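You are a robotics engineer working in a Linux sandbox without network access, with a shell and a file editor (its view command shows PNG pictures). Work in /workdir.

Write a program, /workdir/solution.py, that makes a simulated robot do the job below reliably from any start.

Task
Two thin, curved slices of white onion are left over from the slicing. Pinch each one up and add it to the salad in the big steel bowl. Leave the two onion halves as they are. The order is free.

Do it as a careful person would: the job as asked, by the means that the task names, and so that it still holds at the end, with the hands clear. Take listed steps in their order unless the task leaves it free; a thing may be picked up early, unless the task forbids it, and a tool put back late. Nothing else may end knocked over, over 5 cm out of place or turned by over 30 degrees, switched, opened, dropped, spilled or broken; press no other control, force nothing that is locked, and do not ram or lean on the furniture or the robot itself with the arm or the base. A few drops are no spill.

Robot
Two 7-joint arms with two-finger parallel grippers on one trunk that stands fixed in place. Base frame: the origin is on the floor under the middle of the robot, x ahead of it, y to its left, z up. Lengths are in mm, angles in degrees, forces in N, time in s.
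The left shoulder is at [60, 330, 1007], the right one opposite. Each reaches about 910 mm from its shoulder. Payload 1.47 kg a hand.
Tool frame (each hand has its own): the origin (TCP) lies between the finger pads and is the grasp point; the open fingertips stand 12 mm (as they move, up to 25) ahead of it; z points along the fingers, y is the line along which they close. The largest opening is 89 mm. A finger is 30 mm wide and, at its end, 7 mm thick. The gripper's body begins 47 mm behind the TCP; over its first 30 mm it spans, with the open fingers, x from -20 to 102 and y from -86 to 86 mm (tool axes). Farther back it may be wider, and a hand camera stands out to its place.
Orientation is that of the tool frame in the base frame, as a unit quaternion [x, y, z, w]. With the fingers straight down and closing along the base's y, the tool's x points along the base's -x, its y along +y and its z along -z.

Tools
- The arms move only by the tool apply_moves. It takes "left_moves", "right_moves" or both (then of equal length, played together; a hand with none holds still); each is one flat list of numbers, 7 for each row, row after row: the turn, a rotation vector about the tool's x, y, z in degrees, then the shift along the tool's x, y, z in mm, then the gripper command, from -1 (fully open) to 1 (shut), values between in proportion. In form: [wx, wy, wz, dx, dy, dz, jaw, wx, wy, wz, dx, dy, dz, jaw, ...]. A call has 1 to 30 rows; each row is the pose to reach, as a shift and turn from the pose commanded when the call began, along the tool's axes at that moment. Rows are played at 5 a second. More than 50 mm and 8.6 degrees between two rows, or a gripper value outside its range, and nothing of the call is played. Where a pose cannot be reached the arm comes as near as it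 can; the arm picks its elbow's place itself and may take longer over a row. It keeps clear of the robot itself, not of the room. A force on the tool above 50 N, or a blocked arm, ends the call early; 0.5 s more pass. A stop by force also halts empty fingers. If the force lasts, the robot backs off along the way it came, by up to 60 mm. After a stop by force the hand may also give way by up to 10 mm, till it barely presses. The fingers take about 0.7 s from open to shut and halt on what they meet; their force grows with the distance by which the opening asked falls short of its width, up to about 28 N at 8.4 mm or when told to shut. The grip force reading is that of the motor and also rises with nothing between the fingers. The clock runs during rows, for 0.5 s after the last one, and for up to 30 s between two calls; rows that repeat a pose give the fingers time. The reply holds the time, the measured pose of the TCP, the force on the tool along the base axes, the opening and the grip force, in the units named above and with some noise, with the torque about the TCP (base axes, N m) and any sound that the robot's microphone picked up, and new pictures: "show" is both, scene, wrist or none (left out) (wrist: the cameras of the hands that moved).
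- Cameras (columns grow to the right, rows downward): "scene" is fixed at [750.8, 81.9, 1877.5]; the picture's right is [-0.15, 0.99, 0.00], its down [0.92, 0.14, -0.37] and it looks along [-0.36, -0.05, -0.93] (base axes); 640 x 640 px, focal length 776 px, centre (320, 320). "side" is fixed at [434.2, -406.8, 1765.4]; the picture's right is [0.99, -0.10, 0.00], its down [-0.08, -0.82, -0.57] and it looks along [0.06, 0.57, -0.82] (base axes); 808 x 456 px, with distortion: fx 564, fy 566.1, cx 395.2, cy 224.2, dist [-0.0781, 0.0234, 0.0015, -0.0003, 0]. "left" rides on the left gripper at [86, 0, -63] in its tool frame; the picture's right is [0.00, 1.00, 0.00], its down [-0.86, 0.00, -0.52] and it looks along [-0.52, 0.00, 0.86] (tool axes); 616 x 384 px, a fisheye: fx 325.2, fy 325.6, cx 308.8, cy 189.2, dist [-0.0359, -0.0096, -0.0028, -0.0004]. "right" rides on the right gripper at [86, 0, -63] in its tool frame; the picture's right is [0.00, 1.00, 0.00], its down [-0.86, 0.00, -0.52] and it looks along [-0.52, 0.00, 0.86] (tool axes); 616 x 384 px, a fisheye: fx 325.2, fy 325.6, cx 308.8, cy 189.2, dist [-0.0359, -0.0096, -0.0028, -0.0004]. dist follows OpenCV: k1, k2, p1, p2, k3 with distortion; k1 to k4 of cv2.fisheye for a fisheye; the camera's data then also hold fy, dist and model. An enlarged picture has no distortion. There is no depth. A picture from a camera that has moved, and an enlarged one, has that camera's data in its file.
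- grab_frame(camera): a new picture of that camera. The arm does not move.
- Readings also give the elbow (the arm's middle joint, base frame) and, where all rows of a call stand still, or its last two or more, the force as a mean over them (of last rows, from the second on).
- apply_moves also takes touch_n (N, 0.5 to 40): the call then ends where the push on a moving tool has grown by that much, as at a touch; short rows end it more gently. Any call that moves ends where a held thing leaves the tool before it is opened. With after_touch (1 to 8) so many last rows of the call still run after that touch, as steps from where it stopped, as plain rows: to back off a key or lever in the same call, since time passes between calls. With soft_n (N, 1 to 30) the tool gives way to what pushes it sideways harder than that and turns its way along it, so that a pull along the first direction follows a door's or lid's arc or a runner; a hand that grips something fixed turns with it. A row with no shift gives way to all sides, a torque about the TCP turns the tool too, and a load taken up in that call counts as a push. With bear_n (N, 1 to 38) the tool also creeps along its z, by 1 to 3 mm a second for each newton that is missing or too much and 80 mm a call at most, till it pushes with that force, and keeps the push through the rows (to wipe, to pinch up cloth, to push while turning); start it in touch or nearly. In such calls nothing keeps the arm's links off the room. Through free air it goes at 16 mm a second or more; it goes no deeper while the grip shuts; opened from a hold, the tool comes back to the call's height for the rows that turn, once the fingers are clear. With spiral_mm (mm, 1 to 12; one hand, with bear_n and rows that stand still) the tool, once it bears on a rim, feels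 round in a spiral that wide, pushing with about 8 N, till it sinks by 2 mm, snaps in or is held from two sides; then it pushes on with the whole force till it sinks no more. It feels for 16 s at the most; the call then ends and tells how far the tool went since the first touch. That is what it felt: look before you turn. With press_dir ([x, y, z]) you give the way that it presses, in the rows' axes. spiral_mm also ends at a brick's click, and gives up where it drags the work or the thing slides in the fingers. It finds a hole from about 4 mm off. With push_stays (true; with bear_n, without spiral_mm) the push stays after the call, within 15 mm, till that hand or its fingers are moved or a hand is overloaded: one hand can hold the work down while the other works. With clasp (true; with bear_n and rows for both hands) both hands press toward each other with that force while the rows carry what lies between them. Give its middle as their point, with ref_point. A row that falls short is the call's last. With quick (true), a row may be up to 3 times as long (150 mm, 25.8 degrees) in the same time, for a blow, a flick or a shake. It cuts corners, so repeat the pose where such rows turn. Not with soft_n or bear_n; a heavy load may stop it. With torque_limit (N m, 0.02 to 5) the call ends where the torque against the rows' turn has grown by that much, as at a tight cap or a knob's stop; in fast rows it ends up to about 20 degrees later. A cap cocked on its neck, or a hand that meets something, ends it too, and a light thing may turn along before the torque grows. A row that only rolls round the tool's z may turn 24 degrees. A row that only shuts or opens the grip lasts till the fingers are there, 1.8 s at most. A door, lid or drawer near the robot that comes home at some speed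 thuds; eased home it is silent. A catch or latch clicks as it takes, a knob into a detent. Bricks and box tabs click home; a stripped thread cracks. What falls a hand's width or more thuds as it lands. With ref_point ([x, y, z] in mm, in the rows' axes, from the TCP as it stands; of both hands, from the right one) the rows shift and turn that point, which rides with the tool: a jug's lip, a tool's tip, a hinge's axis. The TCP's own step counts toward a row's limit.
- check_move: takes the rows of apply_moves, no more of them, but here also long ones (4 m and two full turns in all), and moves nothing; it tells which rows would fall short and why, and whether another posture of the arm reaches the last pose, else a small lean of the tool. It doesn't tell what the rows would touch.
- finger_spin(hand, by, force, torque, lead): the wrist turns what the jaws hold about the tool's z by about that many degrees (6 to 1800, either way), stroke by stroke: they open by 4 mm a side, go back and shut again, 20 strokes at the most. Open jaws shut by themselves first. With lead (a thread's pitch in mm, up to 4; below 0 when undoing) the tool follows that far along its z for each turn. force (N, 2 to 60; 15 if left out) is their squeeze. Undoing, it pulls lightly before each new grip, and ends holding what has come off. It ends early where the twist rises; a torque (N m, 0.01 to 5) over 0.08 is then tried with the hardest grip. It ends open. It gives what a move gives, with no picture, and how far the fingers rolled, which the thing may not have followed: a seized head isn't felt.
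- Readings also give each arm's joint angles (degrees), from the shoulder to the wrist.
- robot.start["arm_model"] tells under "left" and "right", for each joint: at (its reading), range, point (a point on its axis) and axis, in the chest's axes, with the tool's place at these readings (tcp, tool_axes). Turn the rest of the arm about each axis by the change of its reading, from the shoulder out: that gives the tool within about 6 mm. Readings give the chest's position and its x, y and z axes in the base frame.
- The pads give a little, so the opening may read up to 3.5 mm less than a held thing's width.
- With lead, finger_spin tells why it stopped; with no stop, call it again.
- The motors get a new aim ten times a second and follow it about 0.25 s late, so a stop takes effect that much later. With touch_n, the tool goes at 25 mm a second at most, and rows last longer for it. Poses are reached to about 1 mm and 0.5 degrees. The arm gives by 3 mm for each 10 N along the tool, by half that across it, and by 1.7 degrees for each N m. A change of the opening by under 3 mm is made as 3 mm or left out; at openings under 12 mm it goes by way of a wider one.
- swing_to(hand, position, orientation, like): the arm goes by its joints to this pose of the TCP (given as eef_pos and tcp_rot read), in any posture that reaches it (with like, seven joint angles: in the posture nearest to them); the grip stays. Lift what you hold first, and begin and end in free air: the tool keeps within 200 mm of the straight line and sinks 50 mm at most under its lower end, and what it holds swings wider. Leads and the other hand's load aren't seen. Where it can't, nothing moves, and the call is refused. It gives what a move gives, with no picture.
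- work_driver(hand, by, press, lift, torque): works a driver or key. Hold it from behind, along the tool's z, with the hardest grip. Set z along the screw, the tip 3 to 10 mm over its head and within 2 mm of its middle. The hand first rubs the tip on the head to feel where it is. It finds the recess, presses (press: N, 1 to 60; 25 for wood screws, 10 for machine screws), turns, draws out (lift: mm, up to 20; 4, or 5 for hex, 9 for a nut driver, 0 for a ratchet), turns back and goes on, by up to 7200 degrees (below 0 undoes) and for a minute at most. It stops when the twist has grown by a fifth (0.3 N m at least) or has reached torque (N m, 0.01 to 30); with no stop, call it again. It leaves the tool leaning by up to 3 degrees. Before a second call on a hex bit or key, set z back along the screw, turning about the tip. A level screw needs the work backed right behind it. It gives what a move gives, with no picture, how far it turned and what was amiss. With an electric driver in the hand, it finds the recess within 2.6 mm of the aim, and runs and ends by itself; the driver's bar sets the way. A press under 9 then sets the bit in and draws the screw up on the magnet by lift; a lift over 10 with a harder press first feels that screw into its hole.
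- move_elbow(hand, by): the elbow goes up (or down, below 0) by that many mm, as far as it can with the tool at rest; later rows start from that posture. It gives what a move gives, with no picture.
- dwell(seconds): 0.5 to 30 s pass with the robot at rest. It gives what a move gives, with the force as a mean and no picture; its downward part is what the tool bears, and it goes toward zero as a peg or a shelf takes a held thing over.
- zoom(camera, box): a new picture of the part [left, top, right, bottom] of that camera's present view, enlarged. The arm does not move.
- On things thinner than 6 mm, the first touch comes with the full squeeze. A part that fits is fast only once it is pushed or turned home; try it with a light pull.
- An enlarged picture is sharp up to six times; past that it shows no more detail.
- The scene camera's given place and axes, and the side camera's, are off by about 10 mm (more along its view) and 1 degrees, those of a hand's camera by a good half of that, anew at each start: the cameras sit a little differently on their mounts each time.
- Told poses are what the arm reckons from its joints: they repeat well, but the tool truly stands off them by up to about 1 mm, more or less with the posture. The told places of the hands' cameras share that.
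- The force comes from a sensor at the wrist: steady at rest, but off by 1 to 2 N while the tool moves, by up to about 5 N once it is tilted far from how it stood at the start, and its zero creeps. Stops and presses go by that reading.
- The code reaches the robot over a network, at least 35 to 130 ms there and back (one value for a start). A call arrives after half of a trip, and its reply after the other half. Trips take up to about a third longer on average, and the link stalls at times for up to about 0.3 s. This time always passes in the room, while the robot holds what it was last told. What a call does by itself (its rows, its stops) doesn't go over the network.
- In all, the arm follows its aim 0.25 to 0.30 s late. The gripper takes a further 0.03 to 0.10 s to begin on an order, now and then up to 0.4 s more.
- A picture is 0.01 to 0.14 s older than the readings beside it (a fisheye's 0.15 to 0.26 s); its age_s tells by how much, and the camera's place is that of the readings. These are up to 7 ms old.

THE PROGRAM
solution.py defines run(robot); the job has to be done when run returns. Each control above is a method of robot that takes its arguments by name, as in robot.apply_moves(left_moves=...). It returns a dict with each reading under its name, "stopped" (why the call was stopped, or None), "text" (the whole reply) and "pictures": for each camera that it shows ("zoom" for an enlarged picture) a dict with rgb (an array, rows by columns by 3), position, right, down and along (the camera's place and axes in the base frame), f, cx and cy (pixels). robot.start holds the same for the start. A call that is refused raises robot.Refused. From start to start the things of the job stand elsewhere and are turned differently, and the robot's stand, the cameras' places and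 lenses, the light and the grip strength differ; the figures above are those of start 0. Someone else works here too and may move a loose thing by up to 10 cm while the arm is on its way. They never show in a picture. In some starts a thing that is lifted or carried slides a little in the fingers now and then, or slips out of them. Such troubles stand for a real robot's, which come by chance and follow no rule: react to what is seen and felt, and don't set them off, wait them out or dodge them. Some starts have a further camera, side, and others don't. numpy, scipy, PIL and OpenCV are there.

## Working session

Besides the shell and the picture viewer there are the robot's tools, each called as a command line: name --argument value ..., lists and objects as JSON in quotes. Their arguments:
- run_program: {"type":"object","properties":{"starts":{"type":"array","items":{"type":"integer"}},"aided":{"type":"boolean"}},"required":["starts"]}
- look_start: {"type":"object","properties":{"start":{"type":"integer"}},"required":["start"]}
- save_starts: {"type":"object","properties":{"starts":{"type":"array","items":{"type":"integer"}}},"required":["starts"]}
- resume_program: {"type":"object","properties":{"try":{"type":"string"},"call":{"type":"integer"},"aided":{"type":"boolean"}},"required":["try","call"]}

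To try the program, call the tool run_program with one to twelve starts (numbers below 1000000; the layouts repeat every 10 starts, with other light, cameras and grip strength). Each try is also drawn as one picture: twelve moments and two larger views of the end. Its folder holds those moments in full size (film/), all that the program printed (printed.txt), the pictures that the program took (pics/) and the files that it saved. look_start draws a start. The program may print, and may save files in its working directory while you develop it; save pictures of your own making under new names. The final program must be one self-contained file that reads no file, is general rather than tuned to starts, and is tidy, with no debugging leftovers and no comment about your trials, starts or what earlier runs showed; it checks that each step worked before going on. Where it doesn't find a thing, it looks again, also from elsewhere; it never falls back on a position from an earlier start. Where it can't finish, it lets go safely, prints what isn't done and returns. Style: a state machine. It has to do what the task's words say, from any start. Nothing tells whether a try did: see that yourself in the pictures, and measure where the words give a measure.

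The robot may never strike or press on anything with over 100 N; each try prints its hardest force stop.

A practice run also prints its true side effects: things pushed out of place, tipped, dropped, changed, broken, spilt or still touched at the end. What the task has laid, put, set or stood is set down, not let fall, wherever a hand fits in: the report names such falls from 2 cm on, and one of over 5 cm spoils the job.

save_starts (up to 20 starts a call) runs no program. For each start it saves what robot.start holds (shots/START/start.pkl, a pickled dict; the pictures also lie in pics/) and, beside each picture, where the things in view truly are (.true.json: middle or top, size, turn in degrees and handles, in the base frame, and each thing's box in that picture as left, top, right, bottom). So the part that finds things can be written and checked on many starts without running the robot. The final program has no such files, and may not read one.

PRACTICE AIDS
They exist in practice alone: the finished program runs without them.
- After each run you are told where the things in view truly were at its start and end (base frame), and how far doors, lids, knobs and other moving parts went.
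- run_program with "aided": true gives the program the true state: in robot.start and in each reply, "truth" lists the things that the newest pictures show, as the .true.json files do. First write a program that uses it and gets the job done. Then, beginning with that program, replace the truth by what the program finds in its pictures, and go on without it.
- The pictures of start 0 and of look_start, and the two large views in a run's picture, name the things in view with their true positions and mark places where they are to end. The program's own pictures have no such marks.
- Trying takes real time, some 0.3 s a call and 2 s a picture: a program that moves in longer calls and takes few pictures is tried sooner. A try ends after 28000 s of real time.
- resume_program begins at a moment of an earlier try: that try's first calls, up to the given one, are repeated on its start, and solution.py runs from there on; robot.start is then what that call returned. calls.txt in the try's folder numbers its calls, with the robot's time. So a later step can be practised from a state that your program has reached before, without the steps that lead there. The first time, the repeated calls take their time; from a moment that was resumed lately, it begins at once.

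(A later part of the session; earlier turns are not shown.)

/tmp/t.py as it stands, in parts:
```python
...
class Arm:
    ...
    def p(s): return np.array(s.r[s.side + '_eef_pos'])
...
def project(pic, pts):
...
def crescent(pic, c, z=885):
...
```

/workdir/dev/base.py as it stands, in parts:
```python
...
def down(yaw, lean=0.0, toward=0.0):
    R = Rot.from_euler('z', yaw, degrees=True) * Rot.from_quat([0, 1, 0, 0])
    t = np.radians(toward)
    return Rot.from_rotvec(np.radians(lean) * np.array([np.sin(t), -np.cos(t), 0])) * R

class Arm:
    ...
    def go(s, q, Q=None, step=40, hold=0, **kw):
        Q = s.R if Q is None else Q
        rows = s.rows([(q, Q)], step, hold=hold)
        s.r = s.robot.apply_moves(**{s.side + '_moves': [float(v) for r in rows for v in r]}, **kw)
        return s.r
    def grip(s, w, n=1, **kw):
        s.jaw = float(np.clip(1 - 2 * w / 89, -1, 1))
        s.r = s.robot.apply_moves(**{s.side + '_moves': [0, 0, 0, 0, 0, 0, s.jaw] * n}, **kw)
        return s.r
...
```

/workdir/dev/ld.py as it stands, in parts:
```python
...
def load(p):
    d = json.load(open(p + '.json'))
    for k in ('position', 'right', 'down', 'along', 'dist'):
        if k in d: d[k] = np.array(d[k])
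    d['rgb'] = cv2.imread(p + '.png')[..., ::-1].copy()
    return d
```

View /workdir/v/a.png

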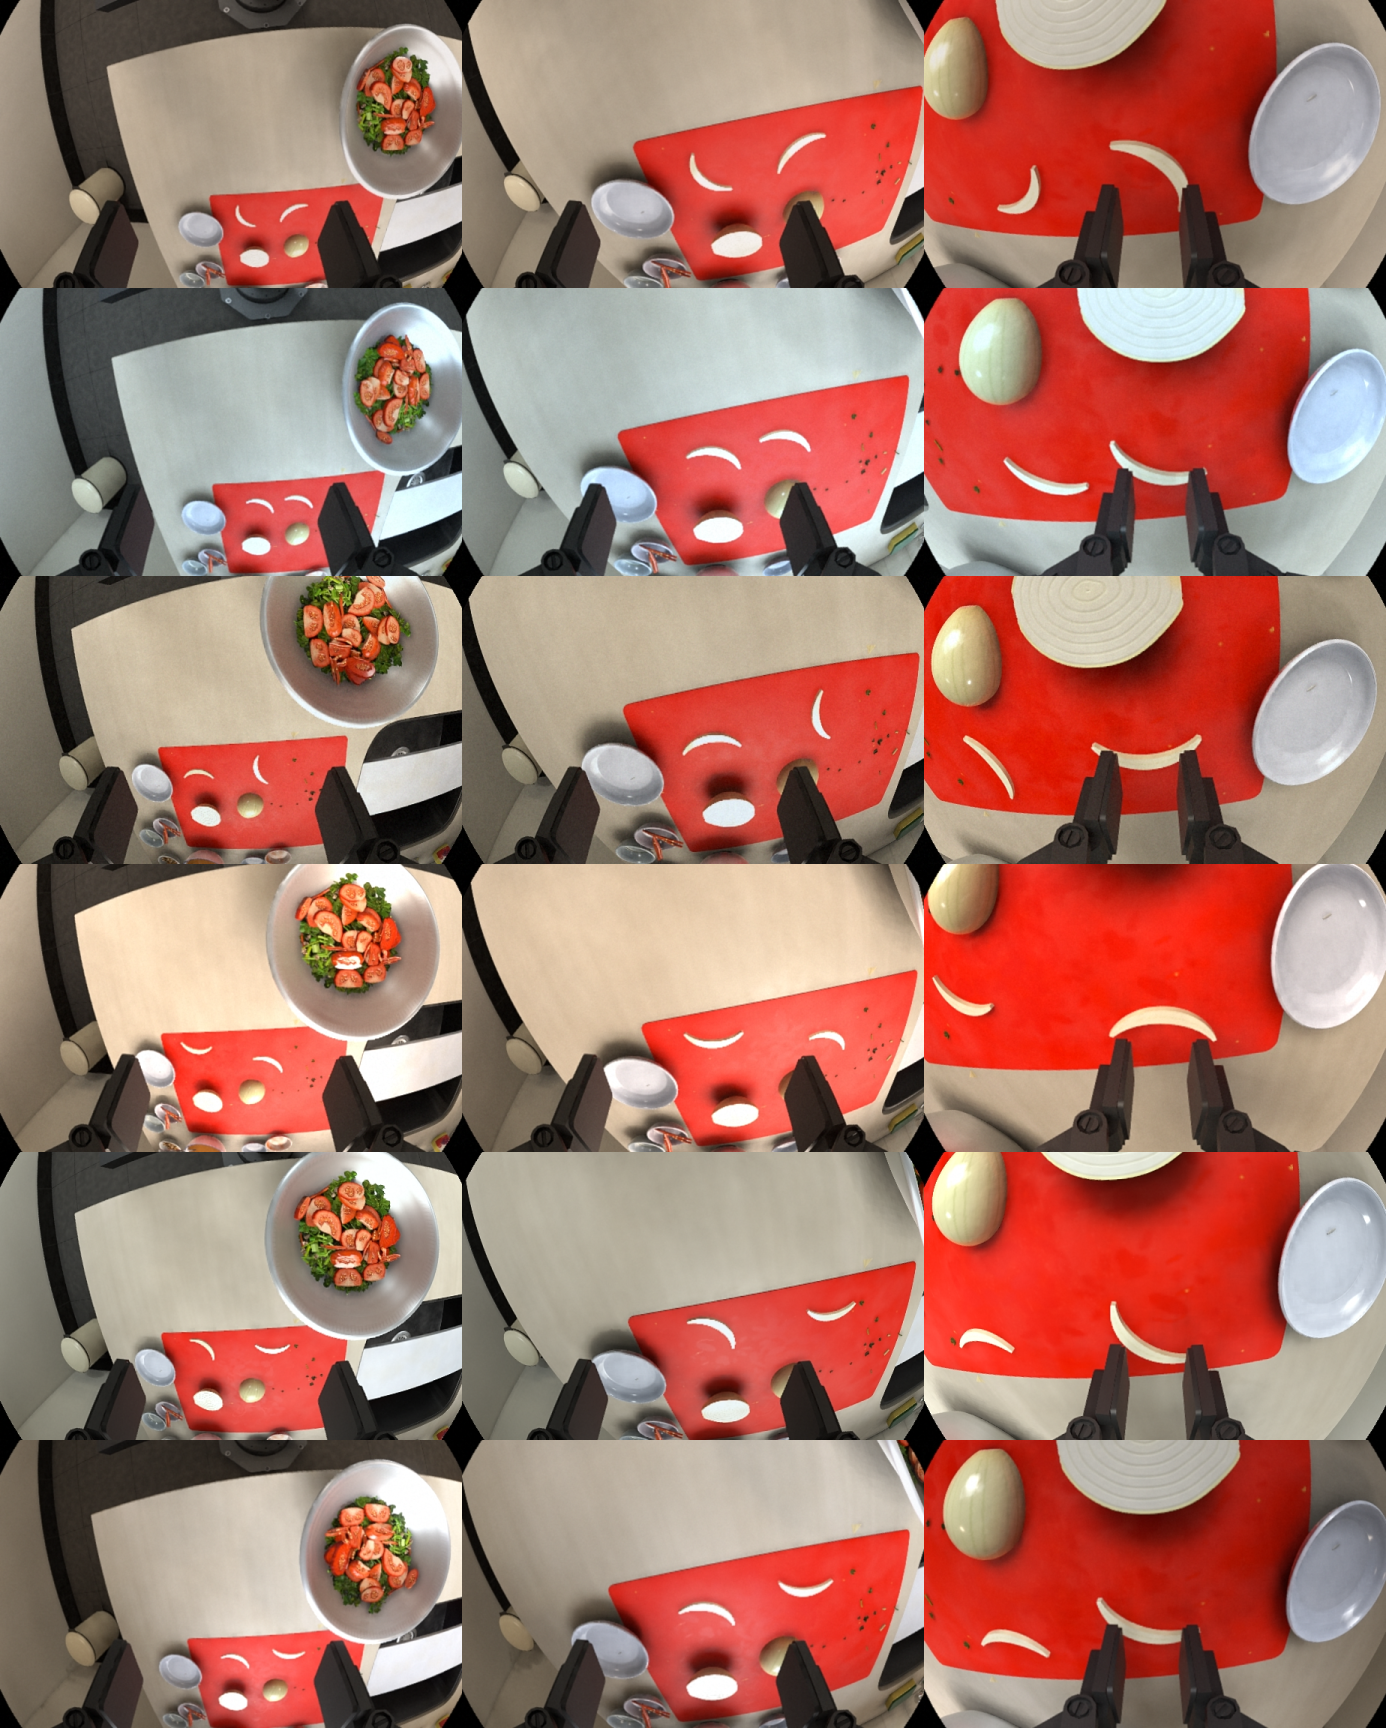

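```bash
cd /workdir; cat dev/base.py dev/cam.py > /tmp/t.py; cat >> /tmp/t.py <<'E'
from scipy.optimize import least_squares
def tips(pic,w,L):
    g=pic['rgb'].max(2).astype(float); out=[]
    for sg in (-1,1):
        P=np.array([15,sg*(w/2+3.5),L])
        nom=dict(pic,position=np.array([86,0,-63.3]),right=np.array([0,1.,0]),down=np.array([-.8557,0,-.5175]),along=np.array([-.5175,0,.8557]))
        u,v=project(nom,P); u0,v0=int(u)-45,int(v)-45
        win=g[v0:v0+110,u0:u0+90]; m=(win<85).astype(np.uint8)
        n,lab,st,_=cv2.connectedComponentsWithStats(m); k=1+np.argmax(st[1:,4]); ys,xs=np.nonzero(lab==k)
        top=ys.min(); sel=(ys>=top+2)&(ys<=top+4); out.append((u0+xs[sel].mean(),v0+top-.5, u,v))
    return np.array(out)
for s in range(6):
    D=pickle.load(open(f'runs/007_start{s}/views.pkl','rb'))
    sl=sorted([t['centre'] for t in D['start']['truth'] if t['name']=='slice of onion'],key=lambda c:c[1])
    obs=[]
    for v in D['views'][:5]:
        for j,c in enumerate(sl):
            try: mu,u,vv,ss,t=crescent(v['pic'],c)
            except Exception as e: continue
            if not 330<len(ss)/16<620 or abs(np.ptp(ss)-63)>6: continue
            obs.append((v,j,project(v['pic'],[*mu,885])))
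    def cam(v,x):
        R=Rot.from_quat(v['q']); p=v['pic']; dR=R*Rot.from_rotvec(x[3:6],degrees=True)*R.inv()
        return dict(p,position=p['position']+R.apply(x[:3]),**{k:dR.apply(p[k]) for k in('right','down','along')})
    def res(x): return np.concatenate([project(cam(v,x),[*x[6+2*j:8+2*j],885])-uv for v,j,uv in obs]+[x[3:6]*.5])
    r=least_squares(res,np.r_[np.zeros(6),sl[0][:2],sl[1][:2]],loss='soft_l1')
    print(s,len(obs),'dp',r.x[:3].round(1),'rot',r.x[3:6].round(2),'rms',np.sqrt(np.mean(r.fun**2)).round(2))
    for i,L in ((1,12),(3,12),(5,24.2)):
        v=D['views'][i]; T=tips(v['pic'],v['w'],L); R=Rot.from_quat(v['q'])
        pred=project(cam(v,r.x),v['p']+R.apply([[15,sg*(v['w']/2+3.5),L] for sg in(-1,1)]))
        print('    seen-nominal',(T[:,:2]-T[:,2:]).round(1).ravel(),' seen-fitted',(T[:,:2]-pred).round(1).ravel())
E
python3 /tmp/t.py
```

```text
0 8 dp [-0.5  2.1  5.1] rot [-0.06  0.   -0.1 ] rms 0.54
    seen-nominal [-18.4  13.2   5.8  14.2]  seen-fitted [-7.   6.4  6.1  6.2]
    seen-nominal [-18.4  13.2   5.8  14.2]  seen-fitted [-4.8  5.2  9.2  4.5]
    seen-nominal [-13.8  11.9  -1.   11.9]  seen-fitted [-3.3  0.9  6.   0.4]
1 9 dp [ 6.2 -1.6 -2.6] rot [ 0.45 -0.31 -0.39] rms 0.64
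    seen-nominal [9.4 7.2 1.6 6.2]  seen-fitted [-3.1  0.8  3.9 -1.8]
    seen-nominal [9.5 7.2 2.  6.2]  seen-fitted [-3.1  1.8  3.  -1.2]
    seen-nominal [6.6 6.9 6.3 6.9]  seen-fitted [1.2 1.9 5.9 1. ]
2 8 dp [-3.1  2.9  5.3] rot [-0.44 -0.61  0.54] rms 0.68
    seen-nominal [-18.4   0.2   1.5   0.2]  seen-fitted [-2.8  0.1  2.6  2.9]
    seen-nominal [-18.4   0.2  41.8  -9.8]  seen-fitted [ -2.8  -2.9  44.9 -10.6]
    seen-nominal [-15.8  -1.1  -4.3  -2.1]  seen-fitted [-6.6 -2.1  0.3 -2.2]
3 9 dp [-0.9 -1.2  5.9] rot [ 0.93 -1.14 -0.3 ] rms 1.02
    seen-nominal [ 2.1  0.2 12.4  2.2]  seen-fitted [ 3.4 -2.   0.5 -3.2]
    seen-nominal [ 1.3  0.2 11.8  2.2]  seen-fitted [ 2.4 -1.9  1.2 -3.9]
    seen-nominal [ 5.1 -0.1  9.8  0.9]  seen-fitted [-0.6 -3.8 -0.2 -4.1]
4 8 dp [5.1 0.7 1.7] rot [ 1.54  0.99 -1.52] rms 0.61
    seen-nominal [-5.3 22.2  5.4 25.2]  seen-fitted [-4.3  8.1 11.2  0.1]
    seen-nominal [-5.6 22.2  6.5 24.2]  seen-fitted [-6.4  6.6 12.4 -2.6]
    seen-nominal [-2.6 22.9  3.7 23.9]  seen-fitted [-5.3  5.1  3.   2.4]
5 9 dp [0.8 1.  3. ] rot [ 0.38  0.65 -0.95] rms 0.51
    seen-nominal [-8.7 12.2 -1.1 14.2]  seen-fitted [-3.9  5.1 -0.5  1.3]
    seen-nominal [-8.9 12.2  8.6 12.2]  seen-fitted [-1.   5.7 12.  -0.4]
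    seen-nominal [-8.2 11.9 -2.6 12.9]  seen-fitted [-0.8  1.6  3.6  0.7]
```

```bash
cd /workdir; cat dev/base.py dev/cam.py > /tmp/t.py; cat >> /tmp/t.py <<'E'
rows=[]
for s in range(6):
    D=pickle.load(open(f'runs/007_start{s}/views.pkl','rb'))
    a=D['views'][1]['pic']['rgb'][245:325]; b=D['views'][6]['pic']['rgb'][225:305]
    rows.append(np.hstack([a[:,110:200],a[:,420:510],b[:,215:400]]))
im=cv2.resize(np.vstack(rows),None,fx=3,fy=3,interpolation=cv2.INTER_CUBIC)
cv2.imwrite('v/a.png',(255*(im[...,::-1]/255.)**.7).astype(np.uint8))
E
python3 /tmp/t.py
```

```text
(no output)
```

View /workdir/v/a.png

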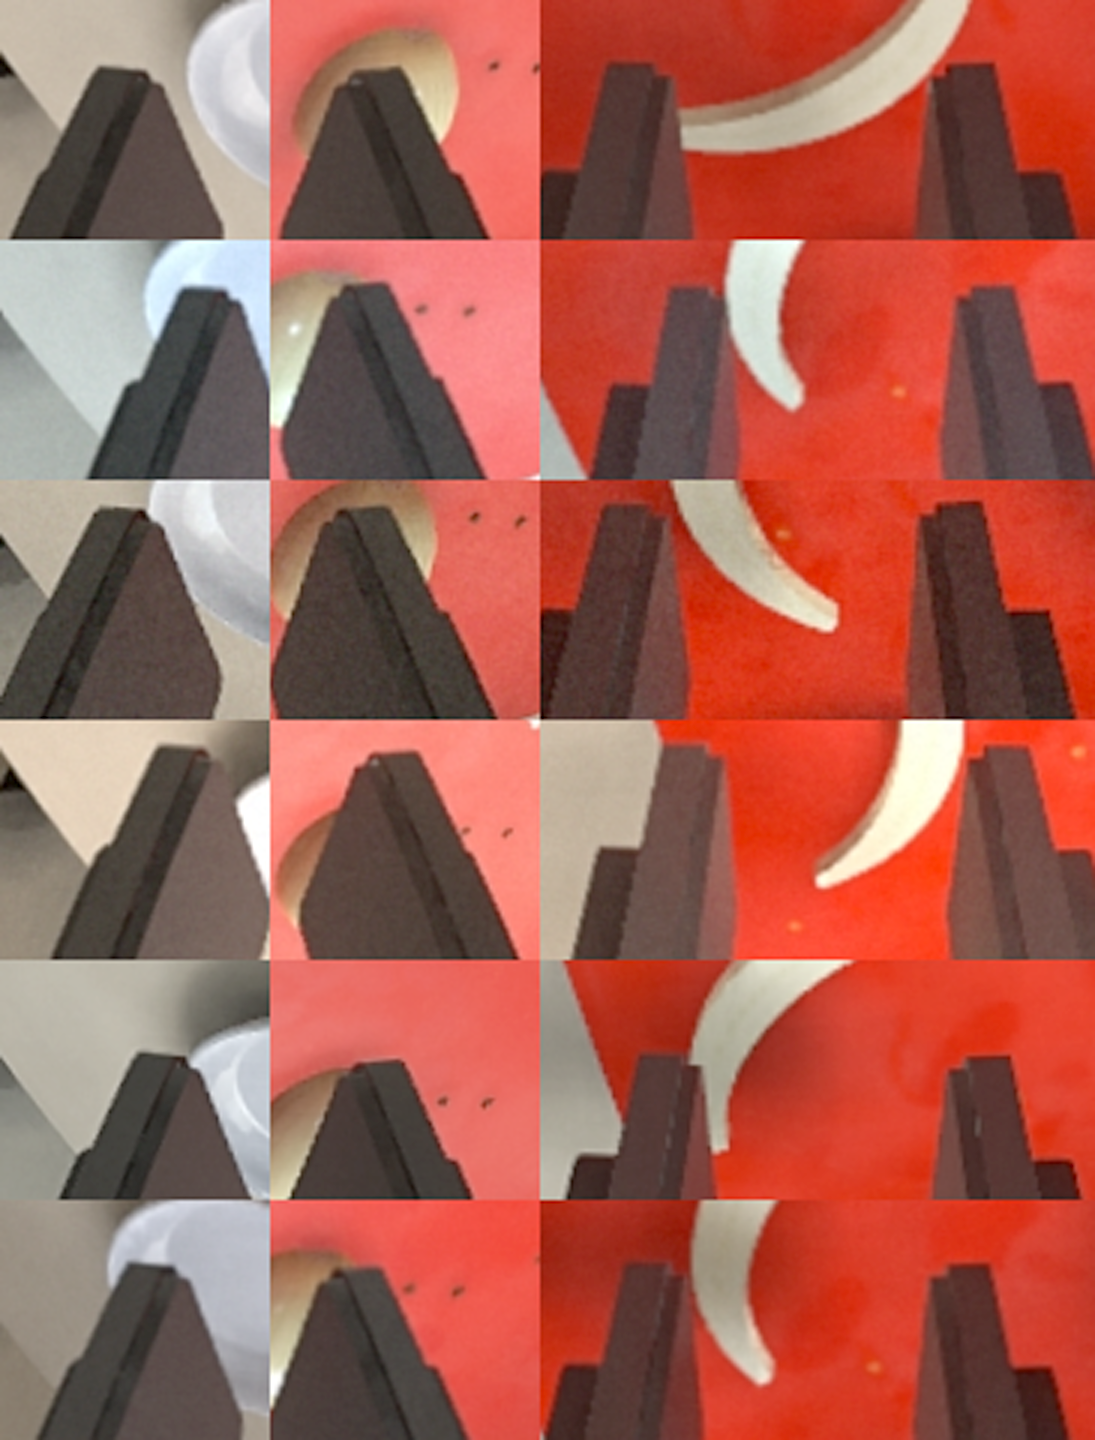

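```bash
cd /workdir; cat > dev/e7.py <<'E'
def run(robot):
    L, A = Arm(robot, 'left'), Arm(robot, 'right')
    T = robot.start['truth']
    sl = sorted([t['centre'] for t in T if t['name'] == 'slice of onion'], key=lambda c: c[1])
    c = np.array(sl[0]); out = []
    def rel(dz, n=1, **kw):
        A.r = robot.apply_moves(right_moves=[v for i in range(1, n + 1) for v in (0, 0, 0, 0, 0, -dz * i / n, A.jaw)], **kw)
    def snap(tag, cam='right', box=None):
        r = robot.zoom(camera=cam, box=[int(b) for b in box]) if box is not None else robot.grab_frame(camera=cam)
        p = r['pictures']['zoom' if box is not None else cam]
        out.append(dict(tag=tag, cam=cam, pic=p, p=A.p, q=A.R.as_quat(), w=A.r['right_width'], truth=r.get('truth')))
    def zoom(tag, cam, pt, half):
        if cam not in robot.start['pictures']: return
        pic = robot.start['pictures'][cam]; u, v = project(pic, pt); h, w = pic['rgb'].shape[:2]
        u, v = np.clip(u, half, w - half), np.clip(v, half, h - half)
        snap(tag, cam, [u - half, v - half, u + half, v + half])
    L.go([280, 420, 1250])
    A.go([c[0] - 50, c[1], 1050], down(-15)); A.go([c[0] - 40, c[1], 990], down(-15), hold=1, show='wrist')
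    mu, u, v, s, t = crescent(A.r['pictures']['right'], c)
    g = mu + 1 * v
    yaw = (np.degrees(np.arctan2(u[1], u[0])) - 10) % 180 + 10 - 180
    A.go([g[0] - 20, g[1], 1000], down(yaw)); A.grip(34)
    A.go([g[0], g[1], 925], down(yaw), hold=1)
    A.go([g[0], g[1], 898], down(yaw), step=3, touch_n=2.5)
    rel(1.4)
    for w in (12, 11, 10, 9):
        A.grip(w); print(w, A.r['right_width'], A.r['right_grip_force'])
        if A.r['right_grip_force'] > 0.8: break
        A.grip(16)
    rel(15, 2); d = np.array([c[0] - 130, c[1] - 10])
    A.go([*d, 920], step=20); print(A.r['stopped']); A.go([*d, 911], step=5); A.grip(28, n=2); snap('hover')
    A.go([*d, 930], hold=2); snap('hover')
    zoom('hand', 'side', [*d, 1000], 90)
    A.go([*d, 1000], hold=2); A.grip(89); snap('look')
    for y in (-90, -15, -190):
        A.go([*d, 1000], down(-90)); A.go([*d, 1000], down(y), hold=2); snap('look')
    A.go([*d, 1000], down(-90)); A.go([d[0] - 50, d[1] + 30, 1150], down(-15), hold=2); snap('survey')
    A.go([330, -330, 1250], down(-45))
    snap('far', 'scene'); zoom('zoom', 'scene', [*d, 884], 110)
    snap('far', 'side'); zoom('zoom', 'side', [*d, 884], 90)
    pickle.dump(dict(start={k: v for k, v in robot.start.items()}, views=out, d=d), open('views.pkl', 'wb'))
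E
cat dev/base.py dev/cam.py dev/e7.py > solution.py
```

```text
(no output)
```

run_program --starts '[10,11,12,3,14,15,6,7,8,9]' --aided true

```text
start 10: the program ran to its end; ended at 50 s after 39 calls; force stops 0; side effects: none; picture: runs/008_start10/film.png
truly, at the start (base frame, mm): slice of onion middle [686.0, -123.0, 883.0], turned 59.0 degrees; big steel salad bowl middle [490.0, 170.0, 929.0], turned -90.0 degrees; slice of onion middle [686.0, -30.0, 883.0], turned -32.0 degrees; slice of tomato middle [415.0, 174.0, 921.0], turned -80.0 degrees; slice of tomato middle [424.0, 175.0, 916.0], turned -90.0 degrees; strip of chilli middle [415.0, 124.0, 918.0], turned -78.0 degrees; slice of tomato middle [437.0, 92.0, 926.0], turned -90.0 degrees; crumb of minced pork middle [419.0, 147.0, 910.0], turned -89.0 degrees; pinch of chopped herbs middle [413.0, 160.0, 917.0], turned -88.0 degrees; slice of tomato middle [459.0, 197.0, 919.0], turned -89.0 degrees; pinch of chopped herbs middle [423.0, 206.0, 915.0], turned -91.0 degrees; slice of tomato middle [445.0, 169.0, 910.0], turned -90.0 degrees; slice of tomato middle [443.0, 118.0, 914.0], turned -92.0 degrees; slice of tomato middle [465.0, 129.0, 917.0], turned -91.0 degrees; slice of tomato middle [456.0, 207.0, 911.0], turned -89.0 degrees; strip of chilli middle [477.0, 219.0, 916.0], turned -74.0 degrees
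truly, at the end (base frame, mm): slice of onion middle [549.0, -125.0, 882.0], turned 52.0 degrees; big steel salad bowl middle [490.0, 170.0, 929.0], turned -90.0 degrees; slice of onion middle [686.0, -30.0, 883.0], turned -32.0 degrees; slice of tomato middle [480.0, 234.0, 919.0], turned -88.0 degrees; pinch of chopped herbs middle [444.0, 226.0, 910.0], turned -89.0 degrees; pinch of chopped herbs middle [423.0, 206.0, 915.0], turned -91.0 degrees; slice of tomato middle [415.0, 174.0, 921.0], turned -80.0 degrees; slice of tomato middle [487.0, 242.0, 915.0], turned -88.0 degrees; strip of chilli middle [477.0, 219.0, 916.0], turned -74.0 degrees; slice of tomato middle [456.0, 207.0, 911.0], turned -89.0 degrees; slice of tomato middle [424.0, 175.0, 916.0], turned -90.0 degrees; slice of tomato middle [459.0, 197.0, 919.0], turned -89.0 degrees; pinch of chopped herbs middle [482.0, 237.0, 903.0], turned -90.0 degrees; slice of tomato middle [485.0, 215.0, 910.0], turned -90.0 degrees; strip of chilli middle [486.0, 208.0, 914.0], turned -92.0 degrees; strip of chilli middle [521.0, 238.0, 918.0], turned -85.0 degrees
truly, parts that move: top drawer slides from 0 (shut) to 475 (open) mm: 0 at the start, 0 to 0 on the way, 0 at the end
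12 12.1 0.0
11 11.6 1.5
None

start 11: the program ran to its end; ended at 51 s after 37 calls; force stops 0; side effects: none; picture: runs/008_start11/film.png
truly, at the start (base frame, mm): slice of onion middle [690.0, -100.0, 883.0], turned -90.0 degrees; big steel salad bowl middle [467.0, 176.0, 929.0], turned 8.0 degrees; slice of onion middle [690.0, -20.0, 883.0], turned -90.0 degrees; slice of tomato middle [405.0, 157.0, 919.0], turned 10.0 degrees; strip of chilli middle [420.0, 156.0, 916.0], turned 24.0 degrees; slice of tomato middle [396.0, 163.0, 915.0], turned 10.0 degrees; strip of chilli middle [410.0, 189.0, 919.0], turned 17.0 degrees; strip of chilli middle [395.0, 197.0, 917.0], turned 13.0 degrees; slice of tomato middle [444.0, 142.0, 919.0], turned 9.0 degrees; strip of chilli middle [399.0, 203.0, 916.0], turned 16.0 degrees; strip of chilli middle [418.0, 198.0, 917.0], turned 1.0 degrees; strip of chilli middle [436.0, 193.0, 917.0], turned 9.0 degrees; slice of tomato middle [451.0, 174.0, 918.0], turned 9.0 degrees; slice of tomato middle [423.0, 165.0, 910.0], turned 8.0 degrees; slice of tomato middle [435.0, 137.0, 911.0], turned 9.0 degrees; strip of chilli middle [445.0, 192.0, 917.0], turned 19.0 degrees
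truly, at the end (base frame, mm): slice of onion middle [568.0, -119.0, 882.0], turned -85.0 degrees; big steel salad bowl middle [467.0, 176.0, 929.0], turned 8.0 degrees; slice of onion middle [690.0, -20.0, 883.0], turned -90.0 degrees; strip of chilli middle [399.0, 203.0, 916.0], turned 16.0 degrees; slice of tomato middle [422.0, 224.0, 912.0], turned 8.0 degrees; strip of chilli middle [395.0, 197.0, 917.0], turned 13.0 degrees; pinch of chopped herbs middle [416.0, 228.0, 903.0], turned 8.0 degrees; strip of chilli middle [418.0, 198.0, 917.0], turned 1.0 degrees; strip of chilli middle [410.0, 189.0, 919.0], turned 17.0 degrees; slice of tomato middle [405.0, 195.0, 911.0], turned 5.0 degrees; pinch of chopped herbs middle [450.0, 240.0, 903.0], turned 8.0 degrees; slice of tomato middle [469.0, 235.0, 911.0], turned 8.0 degrees; pinch of chopped herbs middle [401.0, 199.0, 903.0], turned 8.0 degrees; strip of chilli middle [436.0, 193.0, 917.0], turned 9.0 degrees; slice of tomato middle [430.0, 192.0, 912.0], turned 8.0 degrees; strip of chilli middle [445.0, 192.0, 917.0], turned 19.0 degrees
truly, parts that move: top drawer slides from 0 (shut) to 475 (open) mm: 0 at the start, 0 to 0 on the way, 0 at the end
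12 12.0 0.9
None

start 12: the program ran to its end; ended at 48 s after 39 calls; force stops 0; side effects: none; picture: runs/008_start12/film.png
truly, at the start (base frame, mm): slice of onion middle [649.0, -218.0, 883.0], turned -64.0 degrees; big steel salad bowl middle [402.0, 73.0, 929.0], turned 180.0 degrees; slice of onion middle [644.0, -92.0, 883.0], turned 39.0 degrees; slice of tomato middle [324.0, 126.0, 926.0], turned -180.0 degrees; slice of tomato middle [361.0, 99.0, 917.0], turned 179.0 degrees; slice of tomato middle [407.0, 148.0, 921.0], turned -170.0 degrees; strip of chilli middle [376.0, 42.0, 922.0], turned 180.0 degrees; slice of tomato middle [418.0, 72.0, 918.0], turned -179.0 degrees; slice of tomato middle [430.0, 103.0, 919.0], turned -179.0 degrees; strip of chilli middle [356.0, 149.0, 918.0], turned -168.0 degrees; slice of tomato middle [350.0, 120.0, 914.0], turned 178.0 degrees; slice of tomato middle [408.0, 139.0, 916.0], turned -180.0 degrees; strip of chilli middle [422.0, 54.0, 917.0], turned -169.0 degrees; strip of chilli middle [368.0, 63.0, 913.0], turned -173.0 degrees; slice of tomato middle [389.0, 44.0, 916.0], turned -180.0 degrees; slice of tomato middle [401.0, 118.0, 910.0], turned -180.0 degrees
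truly, at the end (base frame, mm): slice of onion middle [530.0, -230.0, 882.0], turned -66.0 degrees; big steel salad bowl middle [402.0, 73.0, 929.0], turned 180.0 degrees; slice of onion middle [644.0, -92.0, 883.0], turned 39.0 degrees; strip of chilli middle [356.0, 149.0, 918.0], turned -168.0 degrees; slice of tomato middle [324.0, 126.0, 926.0], turned -180.0 degrees; crumb of minced pork middle [384.0, 152.0, 910.0], turned 173.0 degrees; slice of tomato middle [407.0, 148.0, 921.0], turned -170.0 degrees; crumb of minced pork middle [379.0, 144.0, 910.0], turned -179.0 degrees
truly, parts that move: top drawer slides from 0 (shut) to 475 (open) mm: 0 at the start, 0 to 0 on the way, 0 at the end
12 12.5 0.8
11 12.2 1.4
None

start 3: the program ran to its end; ended at 47 s after 39 calls; force stops 0; side effects: none; picture: runs/008_start3/film.png
truly, at the start (base frame, mm): slice of onion middle [611.0, -217.0, 883.0], turned 108.0 degrees; big steel salad bowl middle [440.0, 70.0, 929.0], turned -90.0 degrees; slice of onion middle [661.0, -86.0, 883.0], turned -95.0 degrees; slice of tomato middle [365.0, 74.0, 921.0], turned -80.0 degrees; slice of tomato middle [409.0, 98.0, 919.0], turned -89.0 degrees; slice of tomato middle [430.0, 134.0, 919.0], turned -88.0 degrees; slice of tomato middle [374.0, 75.0, 916.0], turned -90.0 degrees; strip of chilli middle [427.0, 119.0, 916.0], turned -74.0 degrees; slice of tomato middle [406.0, 107.0, 911.0], turned -89.0 degrees; slice of tomato middle [441.0, 86.0, 918.0], turned -89.0 degrees; strip of chilli middle [436.0, 108.0, 914.0], turned -92.0 degrees; slice of tomato middle [437.0, 142.0, 915.0], turned -88.0 degrees; strip of chilli middle [461.0, 124.0, 919.0], turned -81.0 degrees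; pinch of chopped herbs middle [373.0, 106.0, 915.0], turned -91.0 degrees; slice of tomato middle [395.0, 69.0, 910.0], turned -90.0 degrees; strip of chilli middle [459.0, 90.0, 917.0], turned -79.0 degrees
truly, at the end (base frame, mm): slice of onion middle [470.0, -227.0, 882.0], turned 99.0 degrees; big steel salad bowl middle [440.0, 70.0, 929.0], turned -90.0 degrees; slice of onion middle [661.0, -86.0, 883.0], turned -95.0 degrees
truly, parts that move: top drawer slides from 0 (shut) to 475 (open) mm: 0 at the start, 0 to 0 on the way, 0 at the end
12 11.9 0.1
11 11.2 1.0
None

start 14: the program ran to its end; ended at 51 s after 39 calls; force stops 0; side effects: none; picture: runs/008_start14/film.png
truly, at the start (base frame, mm): slice of onion middle [619.0, -209.0, 883.0], turned -110.0 degrees; big steel salad bowl middle [440.0, 70.0, 929.0], turned -90.0 degrees; slice of onion middle [623.0, -74.0, 883.0], turned 112.0 degrees; slice of tomato middle [365.0, 74.0, 921.0], turned -80.0 degrees; slice of tomato middle [374.0, 75.0, 916.0], turned -90.0 degrees; strip of chilli middle [365.0, 24.0, 918.0], turned -78.0 degrees; slice of tomato middle [387.0, -8.0, 926.0], turned -90.0 degrees; crumb of minced pork middle [369.0, 47.0, 910.0], turned -89.0 degrees; slice of tomato middle [409.0, 97.0, 919.0], turned -89.0 degrees; pinch of chopped herbs middle [363.0, 60.0, 917.0], turned -88.0 degrees; slice of tomato middle [395.0, 69.0, 910.0], turned -90.0 degrees; pinch of chopped herbs middle [373.0, 106.0, 915.0], turned -91.0 degrees; slice of tomato middle [393.0, 18.0, 914.0], turned -92.0 degrees; slice of tomato middle [415.0, 29.0, 917.0], turned -91.0 degrees; slice of tomato middle [406.0, 107.0, 911.0], turned -89.0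 degrees; strip of chilli middle [427.0, 119.0, 916.0], turned -74.0 degrees
truly, at the end (base frame, mm): slice of onion middle [492.0, -231.0, 882.0], turned -101.0 degrees; big steel salad bowl middle [440.0, 70.0, 929.0], turned -90.0 degrees; slice of onion middle [623.0, -74.0, 883.0], turned 112.0 degrees
truly, parts that move: top drawer slides from 0 (shut) to 475 (open) mm: 0 at the start, 0 to 0 on the way, 0 at the end
12 12.2 0.1
11 11.0 1.4
None

start 15: the program ran to its end; ended at 53 s after 41 calls; force stops 0; side effects: none; picture: runs/008_start15/film.png
truly, at the start (base frame, mm): slice of onion middle [690.0, -150.0, 883.0], turned -90.0 degrees; big steel salad bowl middle [485.0, 113.0, 929.0], turned 89.0 degrees; slice of onion middle [677.0, -41.0, 883.0], turned 106.0 degrees; strip of chilli middle [454.0, 139.0, 922.0], turned 90.0 degrees; slice of tomato middle [427.0, 124.0, 911.0], turned 89.0 degrees; slice of tomato middle [456.0, 126.0, 916.0], turned 90.0 degrees; pinch of chopped herbs middle [423.0, 145.0, 903.0], turned 89.0 degrees; slice of tomato middle [430.0, 76.0, 912.0], turned 89.0 degrees; pinch of chopped herbs middle [419.0, 106.0, 903.0], turned 89.0 degrees; strip of chilli middle [466.0, 94.0, 917.0], turned 100.0 degrees; strip of chilli middle [464.0, 85.0, 917.0], turned 90.0 degrees; strip of chilli middle [456.0, 68.0, 917.0], turned 82.0 degrees; strip of chilli middle [475.0, 147.0, 913.0], turned 97.0 degrees; pinch of chopped herbs middle [444.0, 172.0, 903.0], turned 89.0 degrees; strip of chilli middle [464.0, 59.0, 919.0], turned 98.0 degrees; slice of tomato middle [484.0, 97.0, 918.0], turned 91.0 degrees
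truly, at the end (base frame, mm): slice of onion middle [570.0, -163.0, 882.0], turned -100.0 degrees; big steel salad bowl middle [485.0, 113.0, 929.0], turned 89.0 degrees; slice of onion middle [677.0, -41.0, 883.0], turned 106.0 degrees; crumb of minced pork middle [474.0, 195.0, 914.0], turned 92.0 degrees
truly, parts that move: top drawer slides from 0 (shut) to 475 (open) mm: 0 at the start, 0 to 0 on the way, 0 at the end
12 11.6 0.0
11 11.6 0.2
10 10.8 4.4
None

start 6: the program ran to its end; ended at 49 s after 39 calls; force stops 0; side effects: none; picture: runs/008_start6/film.png
truly, at the start (base frame, mm): slice of onion middle [721.0, -236.0, 883.0], turned 171.0 degrees; big steel salad bowl middle [523.0, 53.0, 929.0], turned 87.0 degrees; slice of onion middle [749.0, -72.0, 883.0], turned -106.0 degrees; slice of tomato middle [465.0, 67.0, 911.0], turned 87.0 degrees; strip of chilli middle [493.0, 81.0, 922.0], turned 87.0 degrees; slice of tomato middle [467.0, 19.0, 912.0], turned 87.0 degrees; pinch of chopped herbs middle [457.0, 49.0, 903.0], turned 87.0 degrees; pinch of chopped herbs middle [462.0, 88.0, 903.0], turned 87.0 degrees; slice of tomato middle [495.0, 67.0, 916.0], turned 87.0 degrees; pinch of chopped herbs middle [462.0, 14.0, 903.0], turned 87.0 degrees; strip of chilli middle [492.0, 9.0, 917.0], turned 79.0 degrees; strip of chilli middle [483.0, -8.0, 916.0], turned 95.0 degrees; strip of chilli middle [500.0, 26.0, 917.0], turned 87.0 degrees; strip of chilli middle [503.0, 34.0, 917.0], turned 98.0 degrees; strip of chilli middle [488.0, -14.0, 918.0], turned 91.0 degrees; strip of chilli middle [499.0, 0.0, 919.0], turned 96.0 degrees
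truly, at the end (base frame, mm): slice of onion middle [589.0, -258.0, 882.0], turned 155.0 degrees; big steel salad bowl middle [523.0, 53.0, 929.0], turned 87.0 degrees; slice of onion middle [749.0, -72.0, 883.0], turned -106.0 degrees
truly, parts that move: top drawer slides from 0 (shut) to 475 (open) mm: 0 at the start, 0 to 0 on the way, 0 at the end
12 12.1 0.1
11 11.2 1.1
None

start 7: the program ran to its end; ended at 53 s after 44 calls; force stops 0; side effects: none; picture: runs/008_start7/film.png
truly, at the start (base frame, mm): slice of onion middle [658.0, -163.0, 883.0], turned 61.0 degrees; big steel salad bowl middle [459.0, 115.0, 929.0], turned -86.0 degrees; slice of onion middle [693.0, -30.0, 883.0], turned 46.0 degrees; slice of tomato middle [412.0, 33.0, 926.0], turned -86.0 degrees; slice of tomato middle [384.0, 114.0, 921.0], turned -76.0 degrees; slice of tomato middle [392.0, 115.0, 916.0], turned -86.0 degrees; strip of chilli middle [387.0, 63.0, 918.0], turned -74.0 degrees; pinch of chopped herbs middle [383.0, 100.0, 917.0], turned -84.0 degrees; slice of tomato middle [427.0, 140.0, 919.0], turned -85.0 degrees; pinch of chopped herbs middle [389.0, 146.0, 915.0], turned -87.0 degrees; slice of tomato middle [414.0, 111.0, 910.0], turned -86.0 degrees; slice of tomato middle [416.0, 60.0, 914.0], turned -88.0 degrees; slice of tomato middle [437.0, 73.0, 917.0], turned -87.0 degrees; slice of tomato middle [422.0, 150.0, 911.0], turned -85.0 degrees; strip of chilli middle [442.0, 163.0, 916.0], turned -70.0 degrees; pinch of chopped herbs middle [406.0, 67.0, 903.0], turned -86.0 degrees
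truly, at the end (base frame, mm): slice of onion middle [658.0, -163.0, 883.0], turned 61.0 degrees; big steel salad bowl middle [459.0, 115.0, 929.0], turned -86.0 degrees; slice of onion middle [693.0, -30.0, 883.0], turned 46.0 degrees; slice of tomato middle [444.0, 178.0, 919.0], turned -84.0 degrees; slice of tomato middle [451.0, 187.0, 915.0], turned -84.0 degrees; pinch of chopped herbs middle [409.0, 168.0, 910.0], turned -85.0 degrees
truly, parts that move: top drawer slides from 0 (shut) to 475 (open) mm: 0 at the start, 0 to 0 on the way, 0 at the end
12 12.0 0.1
11 10.8 0.0
10 9.6 0.0
9 9.6 0.1
None

start 8: the program ran to its end; ended at 53 s after 39 calls; force stops 0; side effects: none; picture: runs/008_start8/film.png
truly, at the start (base frame, mm): slice of onion middle [690.0, -150.0, 883.0], turned -90.0 degrees; big steel salad bowl middle [471.0, 2.0, 929.0], turned -171.0 degrees; slice of onion middle [702.0, -27.0, 883.0], turned 71.0 degrees; slice of tomato middle [385.0, 42.0, 926.0], turned -171.0 degrees; strip of chilli middle [413.0, 69.0, 918.0], turned -159.0 degrees; slice of tomato middle [463.0, 77.0, 921.0], turned -161.0 degrees; slice of tomato middle [412.0, 40.0, 914.0], turned -173.0 degrees; slice of tomato middle [466.0, 68.0, 916.0], turned -170.0 degrees; slice of tomato middle [427.0, 20.0, 917.0], turned -172.0 degrees; pinch of chopped herbs middle [449.0, 76.0, 917.0], turned -169.0 degrees; pinch of chopped herbs middle [419.0, 50.0, 903.0], turned -171.0 degrees; slice of tomato middle [463.0, 47.0, 910.0], turned -170.0 degrees; pinch of chopped herbs middle [403.0, 24.0, 903.0], turned -171.0 degrees; slice of tomato middle [493.0, 36.0, 919.0], turned -170.0 degrees; pinch of chopped herbs middle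 [445.0, 34.0, 903.0], turned -170.0 degrees; pinch of chopped herbs middle [496.0, 74.0, 915.0], turned -172.0 degrees
truly, at the end (base frame, mm): slice of onion middle [567.0, -168.0, 882.0], turned -87.0 degrees; big steel salad bowl middle [464.0, 7.0, 929.0], turned -177.0 degrees; slice of onion middle [702.0, -27.0, 883.0], turned 71.0 degrees
truly, parts that move: top drawer slides from 0 (shut) to 475 (open) mm: 0 at the start, 0 to 0 on the way, 0 at the end
12 12.0 0.4
11 12.0 1.6
None

start 9: the program ran to its end; ended at 55 s after 39 calls; force stops 0; side effects: none; picture: runs/008_start9/film.png
truly, at the start (base frame, mm): slice of onion middle [667.0, -146.0, 883.0], turned 58.0 degrees; big steel salad bowl middle [490.0, 120.0, 929.0], turned -90.0 degrees; slice of onion middle [714.0, -58.0, 883.0], turned -93.0 degrees; slice of tomato middle [415.0, 124.0, 921.0], turned -80.0 degrees; strip of chilli middle [415.0, 74.0, 918.0], turned -78.0 degrees; slice of tomato middle [437.0, 42.0, 926.0], turned -90.0 degrees; slice of tomato middle [424.0, 125.0, 916.0], turned -90.0 degrees; pinch of chopped herbs middle [413.0, 110.0, 917.0], turned -88.0 degrees; slice of tomato middle [443.0, 68.0, 914.0], turned -92.0 degrees; slice of tomato middle [465.0, 79.0, 917.0], turned -91.0 degrees; slice of tomato middle [445.0, 119.0, 910.0], turned -90.0 degrees; pinch of chopped herbs middle [423.0, 156.0, 915.0], turned -91.0 degrees; pinch of chopped herbs middle [434.0, 76.0, 903.0], turned -90.0 degrees; slice of tomato middle [459.0, 147.0, 919.0], turned -89.0 degrees; pinch of chopped herbs middle [454.0, 99.0, 903.0], turned -90.0 degrees; slice of tomato middle [456.0, 157.0, 911.0], turned -89.0 degrees
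truly, at the end (base frame, mm): slice of onion middle [531.0, -148.0, 882.0], turned 50.0 degrees; big steel salad bowl middle [490.0, 120.0, 929.0], turned -90.0 degrees; slice of onion middle [714.0, -58.0, 883.0], turned -93.0 degrees
truly, parts that move: top drawer slides from 0 (shut) to 475 (open) mm: 0 at the start, 0 to 0 on the way, 0 at the end
12 12.0 0.0
11 11.5 1.3
None
```

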